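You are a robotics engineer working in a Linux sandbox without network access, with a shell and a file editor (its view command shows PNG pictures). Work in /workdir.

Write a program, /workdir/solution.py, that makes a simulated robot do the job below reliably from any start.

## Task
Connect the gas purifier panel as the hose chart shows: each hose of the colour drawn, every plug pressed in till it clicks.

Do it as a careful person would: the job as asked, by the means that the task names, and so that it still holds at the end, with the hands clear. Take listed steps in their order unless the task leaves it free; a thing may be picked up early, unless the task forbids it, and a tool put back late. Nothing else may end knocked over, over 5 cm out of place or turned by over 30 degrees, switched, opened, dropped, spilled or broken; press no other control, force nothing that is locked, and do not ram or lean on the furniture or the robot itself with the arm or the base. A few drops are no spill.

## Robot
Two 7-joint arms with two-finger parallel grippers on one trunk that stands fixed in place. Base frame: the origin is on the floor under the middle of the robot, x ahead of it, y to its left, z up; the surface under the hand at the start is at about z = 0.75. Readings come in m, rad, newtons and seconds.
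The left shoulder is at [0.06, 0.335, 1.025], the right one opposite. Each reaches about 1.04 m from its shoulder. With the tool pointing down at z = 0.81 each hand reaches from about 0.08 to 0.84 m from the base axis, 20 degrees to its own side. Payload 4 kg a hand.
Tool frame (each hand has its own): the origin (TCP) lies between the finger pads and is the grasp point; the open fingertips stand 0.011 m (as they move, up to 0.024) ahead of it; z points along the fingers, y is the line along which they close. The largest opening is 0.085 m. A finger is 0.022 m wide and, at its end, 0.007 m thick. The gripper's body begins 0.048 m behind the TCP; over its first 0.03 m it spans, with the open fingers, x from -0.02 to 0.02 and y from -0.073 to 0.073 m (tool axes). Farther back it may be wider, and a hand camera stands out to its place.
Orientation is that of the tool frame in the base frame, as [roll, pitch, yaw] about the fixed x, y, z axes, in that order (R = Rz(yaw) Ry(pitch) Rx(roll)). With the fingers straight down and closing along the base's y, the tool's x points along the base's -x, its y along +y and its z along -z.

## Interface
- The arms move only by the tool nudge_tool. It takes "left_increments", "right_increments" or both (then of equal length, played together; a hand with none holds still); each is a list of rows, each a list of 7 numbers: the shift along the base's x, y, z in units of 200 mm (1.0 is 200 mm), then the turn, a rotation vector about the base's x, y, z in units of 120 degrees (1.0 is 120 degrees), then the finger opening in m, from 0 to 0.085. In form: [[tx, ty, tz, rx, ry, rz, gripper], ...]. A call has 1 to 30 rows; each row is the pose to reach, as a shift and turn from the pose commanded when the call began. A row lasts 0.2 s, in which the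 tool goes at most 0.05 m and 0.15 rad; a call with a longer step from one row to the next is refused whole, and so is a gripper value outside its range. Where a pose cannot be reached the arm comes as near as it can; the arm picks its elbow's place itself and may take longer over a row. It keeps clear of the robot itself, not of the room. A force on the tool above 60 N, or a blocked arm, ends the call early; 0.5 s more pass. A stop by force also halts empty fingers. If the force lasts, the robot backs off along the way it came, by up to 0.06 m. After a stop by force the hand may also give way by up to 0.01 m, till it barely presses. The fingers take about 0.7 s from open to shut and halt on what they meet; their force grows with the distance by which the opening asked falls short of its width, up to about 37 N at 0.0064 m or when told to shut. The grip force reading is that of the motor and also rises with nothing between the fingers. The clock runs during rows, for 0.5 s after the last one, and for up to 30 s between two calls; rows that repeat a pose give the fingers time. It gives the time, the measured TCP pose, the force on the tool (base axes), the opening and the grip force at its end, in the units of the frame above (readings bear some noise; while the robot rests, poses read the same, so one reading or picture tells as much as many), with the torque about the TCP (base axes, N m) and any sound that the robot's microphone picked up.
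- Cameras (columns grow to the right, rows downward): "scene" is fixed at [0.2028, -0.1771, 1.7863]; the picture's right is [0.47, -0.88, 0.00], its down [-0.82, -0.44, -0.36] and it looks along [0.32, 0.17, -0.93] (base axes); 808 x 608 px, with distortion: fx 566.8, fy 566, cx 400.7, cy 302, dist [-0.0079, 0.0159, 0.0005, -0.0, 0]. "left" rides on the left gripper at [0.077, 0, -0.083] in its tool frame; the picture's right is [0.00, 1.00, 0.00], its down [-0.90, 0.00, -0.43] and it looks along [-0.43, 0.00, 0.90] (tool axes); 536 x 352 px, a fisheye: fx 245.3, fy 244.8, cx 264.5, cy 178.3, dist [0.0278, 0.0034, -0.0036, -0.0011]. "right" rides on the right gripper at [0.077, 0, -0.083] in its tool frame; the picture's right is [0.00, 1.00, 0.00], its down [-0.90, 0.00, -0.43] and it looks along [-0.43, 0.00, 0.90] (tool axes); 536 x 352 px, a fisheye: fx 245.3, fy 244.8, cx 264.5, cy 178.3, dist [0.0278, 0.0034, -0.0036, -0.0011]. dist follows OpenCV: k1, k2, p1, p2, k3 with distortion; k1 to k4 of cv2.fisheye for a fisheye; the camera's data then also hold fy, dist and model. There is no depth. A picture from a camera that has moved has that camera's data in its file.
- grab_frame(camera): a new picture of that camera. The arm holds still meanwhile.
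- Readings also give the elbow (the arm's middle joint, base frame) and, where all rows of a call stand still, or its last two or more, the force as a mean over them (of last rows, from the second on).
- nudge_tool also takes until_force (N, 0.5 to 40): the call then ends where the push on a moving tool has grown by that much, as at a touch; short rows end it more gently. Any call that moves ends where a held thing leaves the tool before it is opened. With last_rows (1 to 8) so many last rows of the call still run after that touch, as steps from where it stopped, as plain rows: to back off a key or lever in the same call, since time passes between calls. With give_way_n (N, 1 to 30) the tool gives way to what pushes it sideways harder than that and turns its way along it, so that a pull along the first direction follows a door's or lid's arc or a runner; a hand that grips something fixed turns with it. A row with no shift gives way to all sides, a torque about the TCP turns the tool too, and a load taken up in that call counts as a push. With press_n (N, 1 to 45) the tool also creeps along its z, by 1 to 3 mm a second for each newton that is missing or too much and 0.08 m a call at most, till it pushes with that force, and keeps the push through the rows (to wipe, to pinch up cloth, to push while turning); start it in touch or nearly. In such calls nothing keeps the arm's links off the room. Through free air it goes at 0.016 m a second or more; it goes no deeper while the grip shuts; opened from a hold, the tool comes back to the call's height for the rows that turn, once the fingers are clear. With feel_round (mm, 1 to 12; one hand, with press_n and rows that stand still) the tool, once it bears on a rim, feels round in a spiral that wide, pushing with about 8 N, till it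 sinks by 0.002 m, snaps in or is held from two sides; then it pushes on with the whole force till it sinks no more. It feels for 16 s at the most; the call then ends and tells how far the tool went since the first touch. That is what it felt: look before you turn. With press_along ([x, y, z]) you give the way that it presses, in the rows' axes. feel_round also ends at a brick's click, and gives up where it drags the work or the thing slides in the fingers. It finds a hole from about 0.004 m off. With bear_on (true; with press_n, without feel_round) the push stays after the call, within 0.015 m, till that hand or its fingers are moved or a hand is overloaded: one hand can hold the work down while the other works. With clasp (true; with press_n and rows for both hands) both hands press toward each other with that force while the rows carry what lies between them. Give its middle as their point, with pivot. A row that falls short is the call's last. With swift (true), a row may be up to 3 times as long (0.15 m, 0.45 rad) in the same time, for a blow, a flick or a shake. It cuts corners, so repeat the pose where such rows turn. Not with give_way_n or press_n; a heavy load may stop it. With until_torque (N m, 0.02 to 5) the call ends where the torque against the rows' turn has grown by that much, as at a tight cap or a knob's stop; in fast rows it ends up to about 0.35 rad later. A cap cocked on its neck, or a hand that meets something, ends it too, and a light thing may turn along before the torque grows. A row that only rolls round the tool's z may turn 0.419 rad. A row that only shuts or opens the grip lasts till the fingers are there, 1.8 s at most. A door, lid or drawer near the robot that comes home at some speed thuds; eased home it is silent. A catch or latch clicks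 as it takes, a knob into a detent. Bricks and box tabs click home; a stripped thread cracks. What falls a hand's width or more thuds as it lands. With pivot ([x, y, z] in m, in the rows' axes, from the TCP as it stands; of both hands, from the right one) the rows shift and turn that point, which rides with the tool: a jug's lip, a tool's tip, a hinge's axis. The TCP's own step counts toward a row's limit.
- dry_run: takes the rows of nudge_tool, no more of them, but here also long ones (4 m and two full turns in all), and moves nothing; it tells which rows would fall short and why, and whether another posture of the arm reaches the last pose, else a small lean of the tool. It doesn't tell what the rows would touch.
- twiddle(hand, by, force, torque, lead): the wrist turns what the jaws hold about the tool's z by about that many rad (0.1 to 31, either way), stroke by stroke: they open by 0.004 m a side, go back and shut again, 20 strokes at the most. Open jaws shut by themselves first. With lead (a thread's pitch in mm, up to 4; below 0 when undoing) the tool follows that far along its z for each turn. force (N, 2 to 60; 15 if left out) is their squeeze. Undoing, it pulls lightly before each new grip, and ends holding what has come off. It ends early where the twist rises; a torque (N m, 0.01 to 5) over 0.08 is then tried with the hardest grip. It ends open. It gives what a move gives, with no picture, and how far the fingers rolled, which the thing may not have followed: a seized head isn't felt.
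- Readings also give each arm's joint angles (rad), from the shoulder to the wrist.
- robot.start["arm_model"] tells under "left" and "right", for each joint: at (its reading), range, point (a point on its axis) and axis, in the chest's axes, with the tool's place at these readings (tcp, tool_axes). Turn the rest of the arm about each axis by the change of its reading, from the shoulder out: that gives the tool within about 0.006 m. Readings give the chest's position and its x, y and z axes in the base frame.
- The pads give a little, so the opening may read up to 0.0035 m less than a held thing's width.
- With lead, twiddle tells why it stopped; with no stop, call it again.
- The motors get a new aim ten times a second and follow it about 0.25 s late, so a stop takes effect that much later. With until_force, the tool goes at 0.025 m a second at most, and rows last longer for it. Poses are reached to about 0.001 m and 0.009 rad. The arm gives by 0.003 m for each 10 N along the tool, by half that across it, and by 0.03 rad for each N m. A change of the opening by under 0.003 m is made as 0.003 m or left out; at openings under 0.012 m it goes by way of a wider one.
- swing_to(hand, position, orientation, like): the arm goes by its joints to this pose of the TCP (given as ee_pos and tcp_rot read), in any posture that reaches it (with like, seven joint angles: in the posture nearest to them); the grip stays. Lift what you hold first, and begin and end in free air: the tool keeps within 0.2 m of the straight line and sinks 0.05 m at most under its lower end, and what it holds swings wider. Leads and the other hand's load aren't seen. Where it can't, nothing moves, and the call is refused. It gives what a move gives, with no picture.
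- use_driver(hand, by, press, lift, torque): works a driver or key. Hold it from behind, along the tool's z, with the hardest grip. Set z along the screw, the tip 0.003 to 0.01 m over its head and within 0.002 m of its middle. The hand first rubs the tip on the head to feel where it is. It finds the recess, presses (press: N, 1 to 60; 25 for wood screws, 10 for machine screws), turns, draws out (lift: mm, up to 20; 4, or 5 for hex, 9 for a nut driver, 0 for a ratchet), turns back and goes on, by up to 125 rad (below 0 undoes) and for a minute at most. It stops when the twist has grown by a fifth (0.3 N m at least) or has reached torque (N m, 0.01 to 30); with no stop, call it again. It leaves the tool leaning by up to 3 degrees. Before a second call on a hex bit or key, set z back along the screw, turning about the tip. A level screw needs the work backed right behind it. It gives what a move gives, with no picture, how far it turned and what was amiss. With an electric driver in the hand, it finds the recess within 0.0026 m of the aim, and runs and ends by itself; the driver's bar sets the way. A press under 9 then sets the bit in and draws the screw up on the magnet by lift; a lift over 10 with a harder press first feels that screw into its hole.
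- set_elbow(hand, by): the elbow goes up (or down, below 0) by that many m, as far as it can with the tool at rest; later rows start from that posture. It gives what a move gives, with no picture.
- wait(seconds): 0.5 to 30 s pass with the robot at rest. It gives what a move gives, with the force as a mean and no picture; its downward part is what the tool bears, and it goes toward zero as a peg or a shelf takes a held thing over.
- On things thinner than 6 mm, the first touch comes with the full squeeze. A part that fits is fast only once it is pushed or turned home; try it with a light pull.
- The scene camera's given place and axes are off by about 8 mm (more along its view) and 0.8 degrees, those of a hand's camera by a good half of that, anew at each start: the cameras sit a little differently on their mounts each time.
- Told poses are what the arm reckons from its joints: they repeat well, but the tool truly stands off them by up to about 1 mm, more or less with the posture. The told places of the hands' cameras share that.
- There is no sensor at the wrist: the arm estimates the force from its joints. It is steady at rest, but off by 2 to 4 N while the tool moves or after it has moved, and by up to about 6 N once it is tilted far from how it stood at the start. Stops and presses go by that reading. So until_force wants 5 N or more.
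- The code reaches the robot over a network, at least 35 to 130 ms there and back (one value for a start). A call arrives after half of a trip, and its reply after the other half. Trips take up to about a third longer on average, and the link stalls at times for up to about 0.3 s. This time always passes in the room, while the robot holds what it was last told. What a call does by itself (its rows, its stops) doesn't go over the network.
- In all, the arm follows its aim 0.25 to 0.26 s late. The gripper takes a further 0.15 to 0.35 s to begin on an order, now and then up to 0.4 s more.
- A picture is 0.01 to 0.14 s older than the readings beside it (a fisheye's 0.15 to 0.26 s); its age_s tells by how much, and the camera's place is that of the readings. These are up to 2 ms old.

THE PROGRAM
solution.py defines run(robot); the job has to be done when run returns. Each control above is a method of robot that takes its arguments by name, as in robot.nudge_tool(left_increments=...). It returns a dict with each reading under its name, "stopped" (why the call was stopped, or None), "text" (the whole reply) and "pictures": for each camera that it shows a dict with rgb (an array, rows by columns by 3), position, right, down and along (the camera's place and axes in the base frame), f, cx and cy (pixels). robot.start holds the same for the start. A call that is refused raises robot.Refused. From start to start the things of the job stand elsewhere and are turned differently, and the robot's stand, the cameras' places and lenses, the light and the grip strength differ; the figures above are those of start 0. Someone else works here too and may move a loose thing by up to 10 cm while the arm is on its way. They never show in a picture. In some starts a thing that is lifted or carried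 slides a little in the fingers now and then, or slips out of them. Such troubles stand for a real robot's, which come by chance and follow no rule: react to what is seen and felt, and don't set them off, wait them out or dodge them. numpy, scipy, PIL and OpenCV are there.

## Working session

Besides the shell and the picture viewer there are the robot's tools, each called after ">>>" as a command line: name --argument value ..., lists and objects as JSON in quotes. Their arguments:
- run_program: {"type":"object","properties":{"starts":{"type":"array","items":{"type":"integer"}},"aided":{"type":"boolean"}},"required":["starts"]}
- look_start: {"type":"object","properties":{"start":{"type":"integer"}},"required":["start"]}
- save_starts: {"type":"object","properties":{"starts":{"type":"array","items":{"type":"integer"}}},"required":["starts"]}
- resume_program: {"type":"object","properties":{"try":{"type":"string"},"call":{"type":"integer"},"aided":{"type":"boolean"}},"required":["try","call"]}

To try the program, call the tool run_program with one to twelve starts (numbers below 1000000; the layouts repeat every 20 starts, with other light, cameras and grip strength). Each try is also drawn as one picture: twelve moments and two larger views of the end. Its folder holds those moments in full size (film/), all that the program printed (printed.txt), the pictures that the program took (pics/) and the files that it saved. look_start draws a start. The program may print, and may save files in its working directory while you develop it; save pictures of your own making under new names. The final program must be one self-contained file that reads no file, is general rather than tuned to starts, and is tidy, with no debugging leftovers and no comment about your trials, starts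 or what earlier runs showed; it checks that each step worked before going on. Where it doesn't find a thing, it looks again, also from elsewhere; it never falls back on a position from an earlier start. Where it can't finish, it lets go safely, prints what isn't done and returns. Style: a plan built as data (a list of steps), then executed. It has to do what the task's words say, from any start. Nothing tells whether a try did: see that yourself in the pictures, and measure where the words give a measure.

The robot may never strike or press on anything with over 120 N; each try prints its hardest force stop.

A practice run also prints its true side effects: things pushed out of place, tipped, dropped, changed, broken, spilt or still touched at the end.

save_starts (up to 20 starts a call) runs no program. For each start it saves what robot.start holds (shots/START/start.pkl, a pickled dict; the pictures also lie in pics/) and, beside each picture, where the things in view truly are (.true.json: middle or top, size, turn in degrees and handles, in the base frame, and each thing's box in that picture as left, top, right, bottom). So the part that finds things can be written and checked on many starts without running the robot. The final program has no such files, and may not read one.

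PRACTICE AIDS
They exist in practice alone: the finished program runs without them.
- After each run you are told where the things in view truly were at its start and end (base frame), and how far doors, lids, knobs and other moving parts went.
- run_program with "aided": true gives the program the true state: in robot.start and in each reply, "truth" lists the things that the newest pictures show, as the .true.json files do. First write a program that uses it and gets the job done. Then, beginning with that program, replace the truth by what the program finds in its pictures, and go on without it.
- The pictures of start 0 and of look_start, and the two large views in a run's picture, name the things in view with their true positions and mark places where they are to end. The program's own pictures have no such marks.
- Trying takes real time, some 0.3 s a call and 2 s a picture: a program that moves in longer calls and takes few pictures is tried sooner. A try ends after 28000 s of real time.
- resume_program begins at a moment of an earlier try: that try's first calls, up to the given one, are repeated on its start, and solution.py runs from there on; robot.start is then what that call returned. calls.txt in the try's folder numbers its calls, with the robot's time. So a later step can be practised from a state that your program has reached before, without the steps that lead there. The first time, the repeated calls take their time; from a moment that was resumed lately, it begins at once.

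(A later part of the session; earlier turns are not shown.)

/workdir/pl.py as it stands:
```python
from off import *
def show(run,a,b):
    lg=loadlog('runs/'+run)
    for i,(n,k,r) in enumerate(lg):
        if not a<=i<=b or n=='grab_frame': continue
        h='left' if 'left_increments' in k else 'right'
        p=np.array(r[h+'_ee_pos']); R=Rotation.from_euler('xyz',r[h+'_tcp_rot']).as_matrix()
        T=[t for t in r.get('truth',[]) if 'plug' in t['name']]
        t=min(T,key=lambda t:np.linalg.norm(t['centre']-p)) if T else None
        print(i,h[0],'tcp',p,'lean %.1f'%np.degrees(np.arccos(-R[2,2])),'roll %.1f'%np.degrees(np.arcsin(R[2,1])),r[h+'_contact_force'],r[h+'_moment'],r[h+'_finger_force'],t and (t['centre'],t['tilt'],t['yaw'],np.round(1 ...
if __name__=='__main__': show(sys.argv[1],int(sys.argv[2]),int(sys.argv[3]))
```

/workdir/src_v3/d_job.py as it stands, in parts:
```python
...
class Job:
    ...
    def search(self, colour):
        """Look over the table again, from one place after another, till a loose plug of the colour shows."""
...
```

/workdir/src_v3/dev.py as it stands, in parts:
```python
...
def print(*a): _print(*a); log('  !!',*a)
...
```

View /workdir/runs/023_start7/film.png

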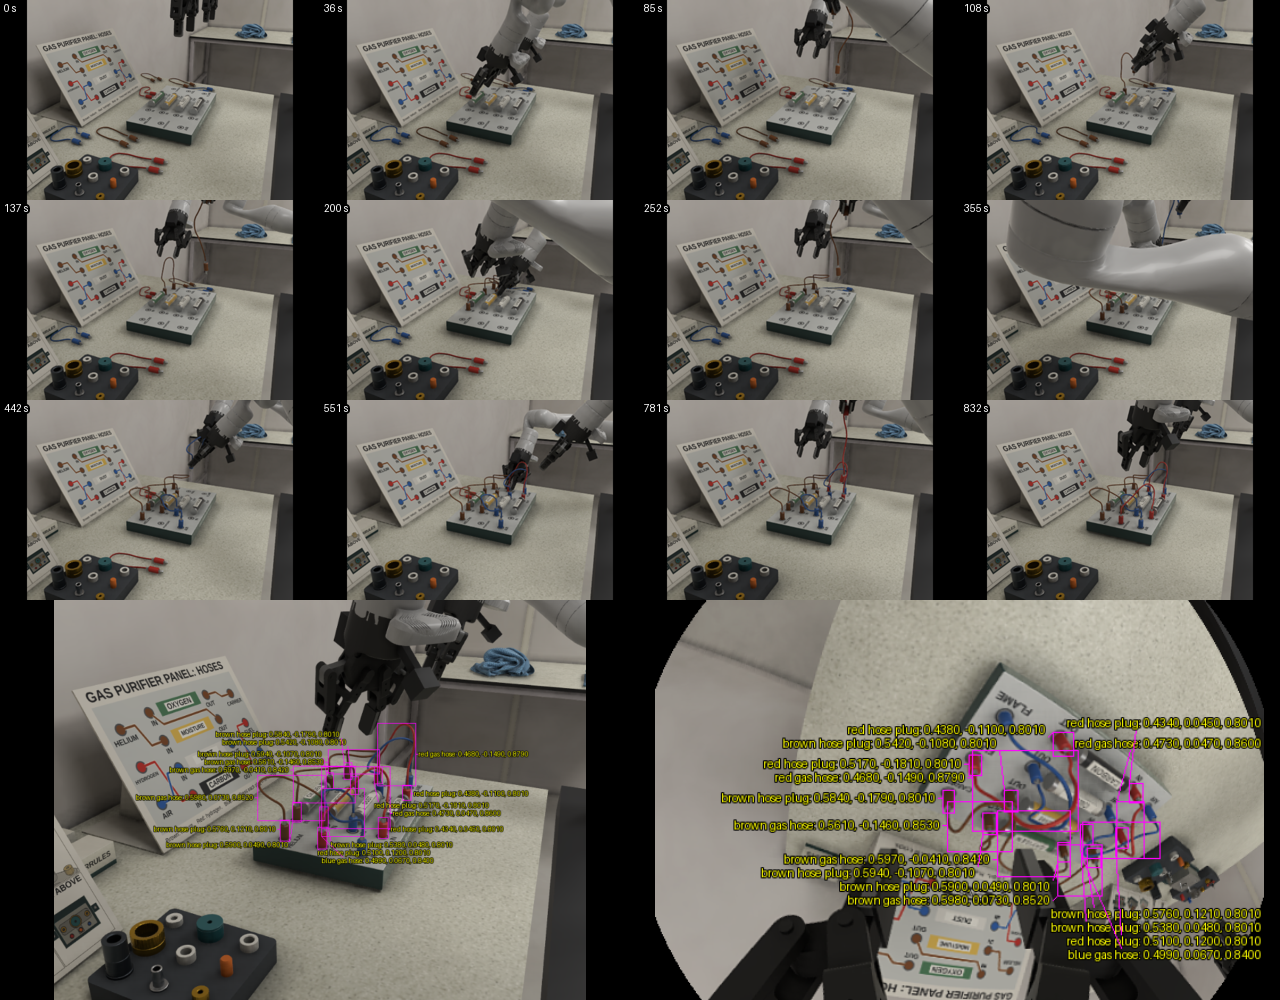

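```bash
cd /workdir && cat > presses.py <<'E'
import re,sys,glob
for pat in sys.argv[1:]:
  for f in sorted(glob.glob(f'runs/{pat}*/trace.txt')):
    out=[];n=0
    for l in open(f):
        m=re.match(r' +\[(\d+) ',l)
        if m: n=m[1]
        if l.startswith('==== step') and 'connect' in l: step=l.split('[')[1].strip()[:-1].replace("'",'')
        if '## slide' in l: sl=l; new=True
        if '## pressed' in l:
            if new:
                e=re.search(r'ERR (\[[^\]]*\]) ang ([\d.]+)',sl)
                out.append([f[5:-10],n,step,re.search(r'inhand \[[^\]]*\] (\S+)',sl)[1],e[0] if e else '',re.search(r'slide \S+ far',sl)[0][:-4],':']); new=False
            out[-1].append(l.split()[2]+('*' if 'snap' in l else ''))
    print(f,len(out),'tilts',[o[3][:2] for o in out])
    for o in out:
        if len(o)>8 or '*' not in o[-1]: print('   ',*o[1:])
E
python3 presses.py 023
```

```text
runs/023_start14/trace.txt 16 tilts ['40', '39', '39', '39', '39', '42', '42', '43', '43', '42', '40', '40', '39', '40', '35', '39']
    59 brown, OXYGEN OUT, CARRIER 40.1 ERR [-1.2, -0.4, 0.4] ang 0.9 slide 0.6 : 8.0 10.4 12.4*
    125 brown, OXYGEN IN, MOISTURE OUT 39.8 ERR [-1.3, -0.2, 0.9] ang 5.0 slide 0.9 : 0.7
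    200 brown, HELIUM, MOISTURE IN 42.8 ERR [-0.6, -0.1, 0.6] ang 5.9 slide 0.5 : 0.7
    259 blue, AIR, DUST IN 43.0  slide 0.5 : 6.3 8.3 12.8*
    270 blue, AIR, DUST IN 42.8  slide 1.2 : 7.3 8.4 10.7*
    330 blue, DUST OUT, FLAME 40.1  slide 0.2 : 9.0 10.6 12.9*
    387 red, CARBON OUT, FUEL 39.8 ERR [-0.6, -0.5, 0.7] ang 0.8 slide 1.6 : 6.5 9.0 11.0*
    465 red, HYDROGEN, CARBON IN 35.0 ERR [-0.3, -0.5, -0.1] ang 3.9 slide -0.1 : 6.2 7.9 12.7*
    476 red, HYDROGEN, CARBON IN 39.9 ERR [0.2, -0.6, 0.9] ang 0.2 slide -0.9 : 6.0 8.2 10.8*
runs/023_start3/trace.txt 15 tilts ['34', '34', '43', '42', '40', '39', '39', '39', '34', '34', '35', '43', '43', '39', '39']
    59 brown, OXYGEN OUT, CARRIER 34.8 ERR [-2.4, -0.2, 1.5] ang 2.8 slide 0.8 : 5.9 7.2 9.9*
    71 brown, OXYGEN OUT, CARRIER 34.8 ERR [0.2, 0.1, -0.5] ang 3.0 slide 0.3 : 7.6 8.8 11.7*
    120 brown, OXYGEN IN, MOISTURE OUT 43.0 ERR [-0.3, -0.7, 1.3] ang 4.9 slide 1.1 : 5.5 7.1 10.6*
    199 brown, HELIUM, MOISTURE IN 39.9 ERR [0.2, -0.7, 1.1] ang 2.0 slide 1.2 : 7.0 8.5 10.6*
    247 blue, AIR, DUST IN 39.9  slide 0.7 : 5.7 7.3 11.6*
    258 blue, AIR, DUST IN 39.8  slide 1.1 : 5.2 7.0 10.9*
    319 blue, DUST OUT, FLAME 34.7  slide 1.3 : -1.4
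    387 red, CARBON OUT, FUEL 43.0 ERR [0.0, 0.4, -0.2] ang 1.8 slide -0.1 : 8.2 9.5 11.6*
    506 red, HYDROGEN, CARBON IN 39.7 ERR [-0.7, -0.1, 0.2] ang 3.0 slide 0.1 : 7.7 9.6 11.9*
runs/023_start6/trace.txt 14 tilts ['42', '42', '40', '40', '39', '40', '35', '34', '43', '42', '39', '39', '40', '39']
    68 brown, OXYGEN OUT, CARRIER 42.6 ERR [0.0, 1.7, 1.6] ang 2.0 slide 0.3 : 7.7 13.8*
    281 blue, DUST OUT, FLAME 43.4  slide 0.9 : 7.7 13.5*
    291 blue, DUST OUT, FLAME 42.9  slide 0.7 : 7.2 7.5 10.1*
    405 red, HYDROGEN, CARBON IN 40.0 ERR [0.1, 0.8, 1.1] ang 0.8 slide 0.7 : 7.5 9.1 12.0*
runs/023_start7/trace.txt 14 tilts ['40', '39', '35', '34', '42', '43', '40', '40', '39', '40', '34', '35', '40', '39']
    123 brown, OXYGEN IN, MOISTURE OUT 34.8 ERR [-1.7, -2.1, -0.7] ang 4.0 slide -0.4 : 7.4 9.0 11.0*
    171 brown, HELIUM, MOISTURE IN 42.9 ERR [0.1, 0.5, -1.3] ang 3.9 slide -0.6 : 6.6 8.5 11.9*
    289 blue, DUST OUT, FLAME 39.6  slide 0.8 : 6.7 8.4 11.8*
```

```bash
cd /workdir && python3 pl.py 023_start3 56 72 | cut -c1-235; grep -E '^ +\[(59|71) ' runs/023_start3/trace.txt | cut -c1-420
```

```text
56 l tcp [ 0.6902 -0.152   0.8456] lean 34.5 roll -0.2 [-0.3, -2.6, 0.3] [0.32, 0.09, 0.21] 42.9 ([0.702, -0.152, 0.825], 3, -102.0, [1.9, 0.2, 23.7])  {}
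58 l tcp [ 0.6899 -0.1523  0.8342] lean 34.9 roll 0.3 [-0.3, -2.0, -0.3] [0.19, 0.12, 0.19] 42.9 ([0.702, -0.152, 0.813], 3, -102.0, [2.2, 0.4, 24.3])  {}
59 l tcp [ 0.6849 -0.1524  0.8262] lean 36.7 roll -0.7 [-0.3, -2.6, 0.2] [0.3, -0.07, 0.13] 42.6 ([0.698, -0.152, 0.806], 5, -103.0, [1.6, 0.8, 24.0])  {'press_n': 26, 'feel_round': 7}
60 l tcp [ 0.6826 -0.1526  0.8249] lean 42.7 roll -1.1 [-7.1, 3.2, 22.3] [0.67, 0.12, 0.43] 42.7 ([0.697, -0.153, 0.806], 7, -103.0, [2.2, 0.1, 23.7])  {'press_n': 26}
61 l tcp [ 0.6899 -0.153   0.8222] lean 33.1 roll -0.9 [-11.1, 3.7, 25.9] [0.54, -0.27, 0.31] 42.9 ([0.701, -0.153, 0.801], 4, -104.0, [2.3, 0.4, 23.8]) snap {'press_n': 26}
62 l tcp [ 0.689  -0.1553  0.8223] lean 33.4 roll -0.9 [0.0, -5.8, -0.3] [0.42, -0.07, 0.2] 0.1 ([0.7, -0.153, 0.801], 2, -104.0, [2.5, 2.7, 23.8])  {}
63 l tcp [ 0.6279 -0.1491  0.8681] lean 31.7 roll -0.8 [0.1, -2.5, 0.5] [0.3, 0.16, 0.12] 0.1 ([0.7, -0.153, 0.801], 1, -104.0, [-26.1, -2.0, 95.0])  {}
64 l tcp [ 0.6294 -0.1517  0.8922] lean 33.2 roll -0.8 [-1.0, -2.1, -1.2] [0.25, -0.13, 0.0] 0.0 ([0.7, -0.153, 0.801], 1, -104.0, [-9.1, 1.0, 115.0])  {}
65 l tcp [ 0.6084 -0.0514  0.9819] lean 33.5 roll -1.1 [-0.4, -2.4, -0.1] [0.29, 0.0, 0.15] 0.1 ([0.7, -0.153, 0.801], 1, -104.0, [23.4, -96.9, 203.7])  {}
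66 r tcp [ 0.6791 -0.2307  0.8934] lean 35.0 roll 0.1 [1.0, 0.3, -1.2] [-0.15, 0.01, 0.02] 42.2 ([0.687, -0.224, 0.873], 3, 0.0, [3.2, 0.1, 22.7])  {}
67 r tcp [ 0.6792 -0.2306  0.8932] lean 34.9 roll 0.2 [1.0, 0.4, -1.1] [-0.16, 0.07, 0.18] 42.8 ([0.687, -0.224, 0.873], 3, 0.0, [3.2, 0.1, 22.4])  {'hand': 'right', 'by': np.float64(-0.13104317056355375)}
68 r tcp [ 0.6786 -0.2302  0.8464] lean 34.8 roll 0.1 [1.1, 1.1, -1.3] [-0.1, 0.04, 0.02] 42.5 ([0.686, -0.224, 0.827], 3, 0.0, [3.1, 0.1, 21.4])  {}
70 r tcp [ 0.6793 -0.23    0.8352] lean 34.9 roll -0.4 [0.7, 0.0, -0.4] [0.0, -0.02, 0.09] 42.4 ([0.687, -0.224, 0.815], 3, -1.0, [3.6, -0.0, 22.2])  {}
71 r tcp [ 0.6764 -0.2319  0.8253] lean 36.9 roll -0.7 [0.9, 1.1, 0.5] [-0.22, 0.08, -0.06] 42.7 ([0.685, -0.225, 0.806], 5, -1.0, [2.8, 0.1, 22.1])  {'press_n': 26, 'feel_round': 7}
72 r tcp [ 0.6748 -0.2334  0.8241] lean 42.9 roll -1.1 [-5.5, -1.5, 24.3] [0.01, -0.06, -0.05] 42.7 ([0.684, -0.226, 0.806], 6, -1.0, [3.7, 0.2, 21.3])  {'press_n': 26}
      [59 nudge_tool t=108.5 real=178(+10.2) l:[0.685, -0.152, 0.826] w=0.0147 F=[-0.3, -2.6, 0.2] ['the left tool went since the first touch: [-0.0053, 0.0001, -0.0074]', 'stopped in row 5 (left hand): it sank and bears again, or is held from two sides; the commanded pose is now the measured one'] ]
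      [71 nudge_tool t=129.9 real=222(+10.8) r:[0.676, -0.232, 0.825] w=0.0147 F=[0.9, 1.1, 0.5] ['the right tool went since the first touch: [-0.003, -0.002, -0.0075]', 'stopped in row 5 (right hand): it sank and bears again, or is held from two sides; the commanded pose is now the measured one'] ]
```

```bash
cd /workdir && ls && wc -l src/*.py && cat mk.sh && cat src/a_base.py
```

```text
__pycache__
betw.py
cal6.pkl
cam.py
catches.py
e1.py
exp.py
geo.py
kin.py
kin2.py
lay.py
lib.py
mk.sh
mont.py
names.py
off.py
pics
pl.py
post.py
presses.py
pv.py
runs
shots
smoke.py
solution.py
src
src_v1
src_v2
src_v3
start0
stats.py
sw.py
t.py
t2.py
t_multi.py
tab.py
tri.py
v
  260 src/a_base.py
  142 src/b_view.py
  140 src/c_plug.py
  480 src/d_job.py
   53 src/dev.py
   25 src/rec.py
 1100 total
#!/bin/bash
# usage: mk.sh 'RESUME=("019_start6",55); STOP=3'
cd /workdir; (cat src/[a-d]_*.py src/rec.py src/dev.py; echo 'RESUME=STOP=EXPERIMENT=None; FORCE_WAY=CYCLE=0'; echo "$1") > solution.py; python3 -m py_compile solution.py
"""Connect the gas purifier panel as its hose chart shows.

The plugs lie flat but have to go in upright. So one hand lifts a hose by one plug, the other hand catches the
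hanging plug from above, and the first hand lets go and catches its own plug the same way. Then both hands carry
the hose to the panel and press one plug after the other in till it clicks. All is measured with the hand cameras.
"""
import copy
from collections import namedtuple

import cv2
import numpy as np
from scipy.optimize import least_squares
from scipy.spatial.transform import Rotation

HANDS = ("left", "right")
SIDE = {"left": 1, "right": -1}
OTHER = {"left": "right", "right": "left"}
UP = np.array([0.0, 0.0, 1.0])

# The panel: its sockets as (forward, left) from its middle, in m.
TABLE_Z = 0.75
PANEL_HEIGHT = 0.04
PANEL_HALF = np.array([0.109, 0.178])
SOCKETS = {
    "HELIUM": (0.066, 0.150), "HYDROGEN": (0.0, 0.150), "AIR": (-0.066, 0.150),
    "OXYGEN IN": (0.078, 0.078), "MOISTURE IN": (0.026, 0.078),
    "DUST IN": (-0.026, 0.078), "CARBON IN": (-0.078, 0.078),
    "OXYGEN OUT": (0.078, -0.078), "MOISTURE OUT": (0.026, -0.078),
    "DUST OUT": (-0.026, -0.078), "CARBON OUT": (-0.078, -0.078),
    "CARRIER": (0.066, -0.150), "FUEL": (0.0, -0.150), "FLAME": (-0.066, -0.150),
}
LAYOUT = np.array(list(SOCKETS.values()))

# A plug: a coloured cylinder with a metal pin in front and the hose behind. Its place is that cylinder's middle.
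PLUG_RADIUS = 0.0075
PLUG_HALF = 0.013
PLUG_TIP = 0.025
HOSE_LENGTH = 0.26
# Each colour's least and greatest hue, and its saturation.
COLOURS = {"brown": (0.21, 0.56, 0.31), "red": (-0.2, 0.21, 0.6), "blue": (0.15, 0.62, 0.38)}


class Trouble(Exception):
    """A step did not work."""


# ---------------------------------------------------------------- geometry

def unit(v):
    v = np.asarray(v, float)
    return v / np.linalg.norm(v)


def turn(vector):
    return cv2.Rodrigues(np.asarray(vector, float))[0]


def turn_between(start, end):
    return Rotation.from_matrix(end @ start.T).as_rotvec()


def wrap(angle):
    return (angle + np.pi) % (2 * np.pi) - np.pi


def heading(degrees):
    return np.array([np.cos(np.radians(degrees)), np.sin(np.radians(degrees)), 0.0])


def lean(azimuth, tilt, axis=-UP):
    """Tool axes with the fingers `tilt` degrees off `axis`, the wrist and the camera toward `azimuth`."""
    out = heading(azimuth)
    out = unit(out - axis * (out @ axis))
    sin, cos = np.sin(np.radians(tilt)), np.cos(np.radians(tilt))
    x, z = out * cos + axis * sin, axis * cos - out * sin
    return np.column_stack([x, np.cross(z, x), z])


def on_panel(panel, places):
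    """Base coordinates of places on the top of a panel given as (x, y, z, yaw)."""
    places = np.asarray(places, float)
    flat = np.concatenate([places, np.zeros(places.shape[:-1] + (1,))], -1)
    return flat @ turn(UP * panel[3]).T + panel[:3]


def panel_place(panel, points):
    return ((np.asarray(points) - panel[:3]) @ turn(UP * panel[3]))[..., :2]


# ---------------------------------------------------------------- the robot

class Arm:
    """One arm's kinematics, used to choose postures that keep its joints off their limits."""

    def __init__(self, hand, start):
        model, chest = start["arm_model"][hand], np.array(start["chest position"])
        self.side = SIDE[hand]
        self.at, self.range = np.array(model["at"]), np.array(model["range"])
        self.points = np.array(model["point"]) + chest
        self.axes = np.array([unit(axis) for axis in model["axis"]])
        self.tcp, self.tool = np.array(model["tcp"]) + chest, np.array(model["tool_axes"]).T
        self.shoulder, elbow, wrist = self.points[[1, 3, 5]]
        self.upper, self.fore = np.linalg.norm(elbow - self.shoulder), np.linalg.norm(wrist - elbow)
        self.hand = np.linalg.norm(self.tcp - wrist)

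    def forward(self, joints):
        rot, shift, points, axes = np.eye(3), np.zeros(3), [], []
        for point, axis, angle in zip(self.points, self.axes, joints - self.at):
            points.append(rot @ point + shift)
            axes.append(rot @ axis)
            step = turn(axes[-1] * angle)
            rot, shift = step @ rot, step @ (shift - points[-1]) + points[-1]
        return rot @ self.tcp + shift, rot @ self.tool, np.array(points), np.array(axes)

    def reaches(self, position, rot):
        return 0.3 < np.linalg.norm(position - self.hand * rot[:, 2] - self.shoulder) < self.upper + self.fore - 0.02

    def elbow(self, position, rot, swivel):
        """Where the elbow lies when it is turned `swivel` degrees outward, and the way it goes on from there."""
        line = position - self.hand * rot[:, 2] - self.shoulder
        length, line = np.linalg.norm(line), unit(line)
        along = (self.upper ** 2 - self.fore ** 2 + length ** 2) / (2 * length)
        bend = turn(-line * self.side * np.radians(swivel)) @ unit(UP - line * line[2])
        return self.shoulder + line * along + bend * np.sqrt(max(self.upper ** 2 - along ** 2, 0)), np.cross(line, bend)

    def solve(self, position, rot, swivel):
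        """Joint angles with the elbow `swivel` degrees outward and the wrist bent backward."""
        elbow, round_line = self.elbow(position, rot, swivel)
        joints = np.array([0, 1.1, -1.2, 1.6, 1.4, 0.9, 2.0])
        for _ in range(100):
            at, tool, points, axes = self.forward(joints)
            error = np.r_[position - at, 0.3 * turn_between(tool, rot), round_line @ (elbow - points[3])]
            if np.linalg.norm(error) < 3e-4:
                if wrap(joints[5]) > 0:
                    joints[4:] = joints[4] + np.pi, -joints[5], joints[6] + np.pi
                return wrap(joints)
            swing = np.r_[np.cross(axes[:3], points[3] - points[:3]) @ round_line, np.zeros(4)]
            jacobian = np.vstack([np.cross(axes, at - points).T, 0.3 * axes.T, swing])
            change = jacobian.T @ np.linalg.solve(jacobian @ jacobian.T + 1e-5 * np.eye(7), error)
            joints += change * min(1, 0.4 / np.abs(change).max())
        return None

    def posture(self, position, rot):
        for swivel in (60, 45, 75, 30):
            joints = self.solve(position, rot, swivel)
            if joints is not None and np.all((joints > self.range[:, 0] + 0.1) & (joints < self.range[:, 1] - 0.1)):
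                return joints
        return None


class Rig:
    """Moves the hands to poses given in the base frame, and takes their pictures."""

    ROW_TURN = 0.14
    MOST_ROWS = 30

    def __init__(self, robot):
        self.robot, self.reading = robot, robot.start
        self.arms = {hand: Arm(hand, robot.start) for hand in HANDS}
        self.opening = {hand: min(self.width(hand), 0.085) for hand in HANDS}
        self.mount = {hand: np.zeros(6) for hand in HANDS}
        self.white = {hand: np.ones(3) for hand in HANDS}

    def pose(self, hand):
        rot = Rotation.from_euler("xyz", self.reading[hand + "_tcp_rot"]).as_matrix()
        return np.array(self.reading[hand + "_ee_pos"], float), rot

    def is_at(self, hand, position, rot):
        at, tool = self.pose(hand)
        return np.linalg.norm(at - position) < 0.005 and np.linalg.norm(turn_between(tool, rot)) < 0.04

    def width(self, hand):
        return self.reading[hand + "_width"]

    def heard(self, sound):
        return sound in str(self.reading.get("heard"))

    def path(self, legs, step):
        """Rows of poses along legs, each leg {hand: (position, rot, opening)} with None for what stays."""
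        now = {hand: (*self.pose(hand), self.opening[hand]) for leg in legs for hand in leg}
        rows = []
        for leg in legs:
            goal = {hand: tuple(old if new is None else new for old, new in zip(now[hand], leg.get(hand, [None] * 3)))
                    for hand in now}
            shift = {hand: goal[hand][0] - now[hand][0] for hand in now}
            spin = {hand: turn_between(now[hand][1], goal[hand][1]) for hand in now}
            count = 1 + int(max(max(np.linalg.norm(shift[hand]) / step, np.linalg.norm(spin[hand]) / self.ROW_TURN)
                                for hand in now))
            rows += [{hand: (now[hand][0] + shift[hand] * k / count, turn(spin[hand] * k / count) @ now[hand][1],
                             goal[hand][2]) for hand in now} for k in range(1, count + 1)]
            now = goal
        return rows

    def play(self, rows, **options):
        """Run rows of poses in one call. True if the hands reached the last one."""
        increments = {}
        for hand in rows[0]:
            at, tool = self.pose(hand)
            increments[hand + "_increments"] = [
                [*((position - at) / 0.2), *(turn_between(tool, rot) / np.radians(120)), opening]
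                for position, rot, opening in (row[hand] for row in rows)]
            self.opening[hand] = rows[-1][hand][2]
        self.reading = self.robot.nudge_tool(**increments, **options)
        return not self.reading["stopped"] and all(self.is_at(hand, *goal[:2]) for hand, goal in rows[-1].items())

    def move(self, *legs, step=0.04, rest=0, **options):
        """Go along legs, and once more toward where an arm fell short. True if the hands arrived."""
        rows = self.path(legs, step)
        rows += [rows[-1]] * rest
        for first in range(0, len(rows), self.MOST_ROWS):
            part = rows[first:first + self.MOST_ROWS]
            if self.play(part, **options):
                continue
            if self.reading["stopped"]:
                return False
            for hand in part[-1]:
                self.ease(hand)
            if not self.play((self.path(part[-1:], step) + part[-1:])[:self.MOST_ROWS], **options):
                return False
        return True

    def ease(self, hand):
        """Lower an elbow that has crept up: the wrist then comes straight, and the hand follows badly."""
        drop = self.reading[hand + "_elbow"][2] - self.arms[hand].elbow(*self.pose(hand), 75)[0][2]
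        if drop > 0.04 and self.reading[hand + "_joint angles"][5] > -0.65:
            self.reading = self.robot.set_elbow(hand=hand, by=-drop)

    def twisted(self, hand):
        """Whether the arm has left its working posture, with the wrist flipped or the elbow inward."""
        joints = self.arms[hand].posture(*self.pose(hand))
        return joints is None or np.abs(joints - self.reading[hand + "_joint angles"]).max() > 1.6

    def grip(self, hand, opening):
        self.opening[hand] = opening
        self.reading = self.robot.nudge_tool(**{hand + "_increments": [[0, 0, 0, 0, 0, 0, opening]]})

    def press(self, hand, force, spin=np.zeros(3), **options):
        """Press straight down with shut fingers, turning the hand by `spin` meanwhile."""
        rows = [[0, 0, 0, *(spin * share / np.radians(120)), 0] for share in (0.25, 0.5, 0.75, 1, 1)]
        self.reading = self.robot.nudge_tool(**{hand + "_increments": rows}, press_n=force, press_along=[0, 0, -1],
                                             **options)

    def swing(self, hand, position, rot):
        """Go to a pose by the joints, into a posture that leaves room to work. True if it was reached."""
        joints = self.arms[hand].posture(position, rot)
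        if joints is None:
            return False
        try:
            self.reading = self.robot.swing_to(hand=hand, position=list(position), like=list(joints),
                                               orientation=list(Rotation.from_matrix(rot).as_euler("xyz")))
        except self.robot.Refused:
            return False
        return self.is_at(hand, position, rot)

    def wait(self, seconds):
        self.reading = self.robot.wait(seconds=seconds)

    def look(self, hand):
        picture = self.robot.grab_frame(camera=hand)["pictures"][hand]
        return View(picture, hand, self.white[hand]).mounted(self.mount[hand])
```

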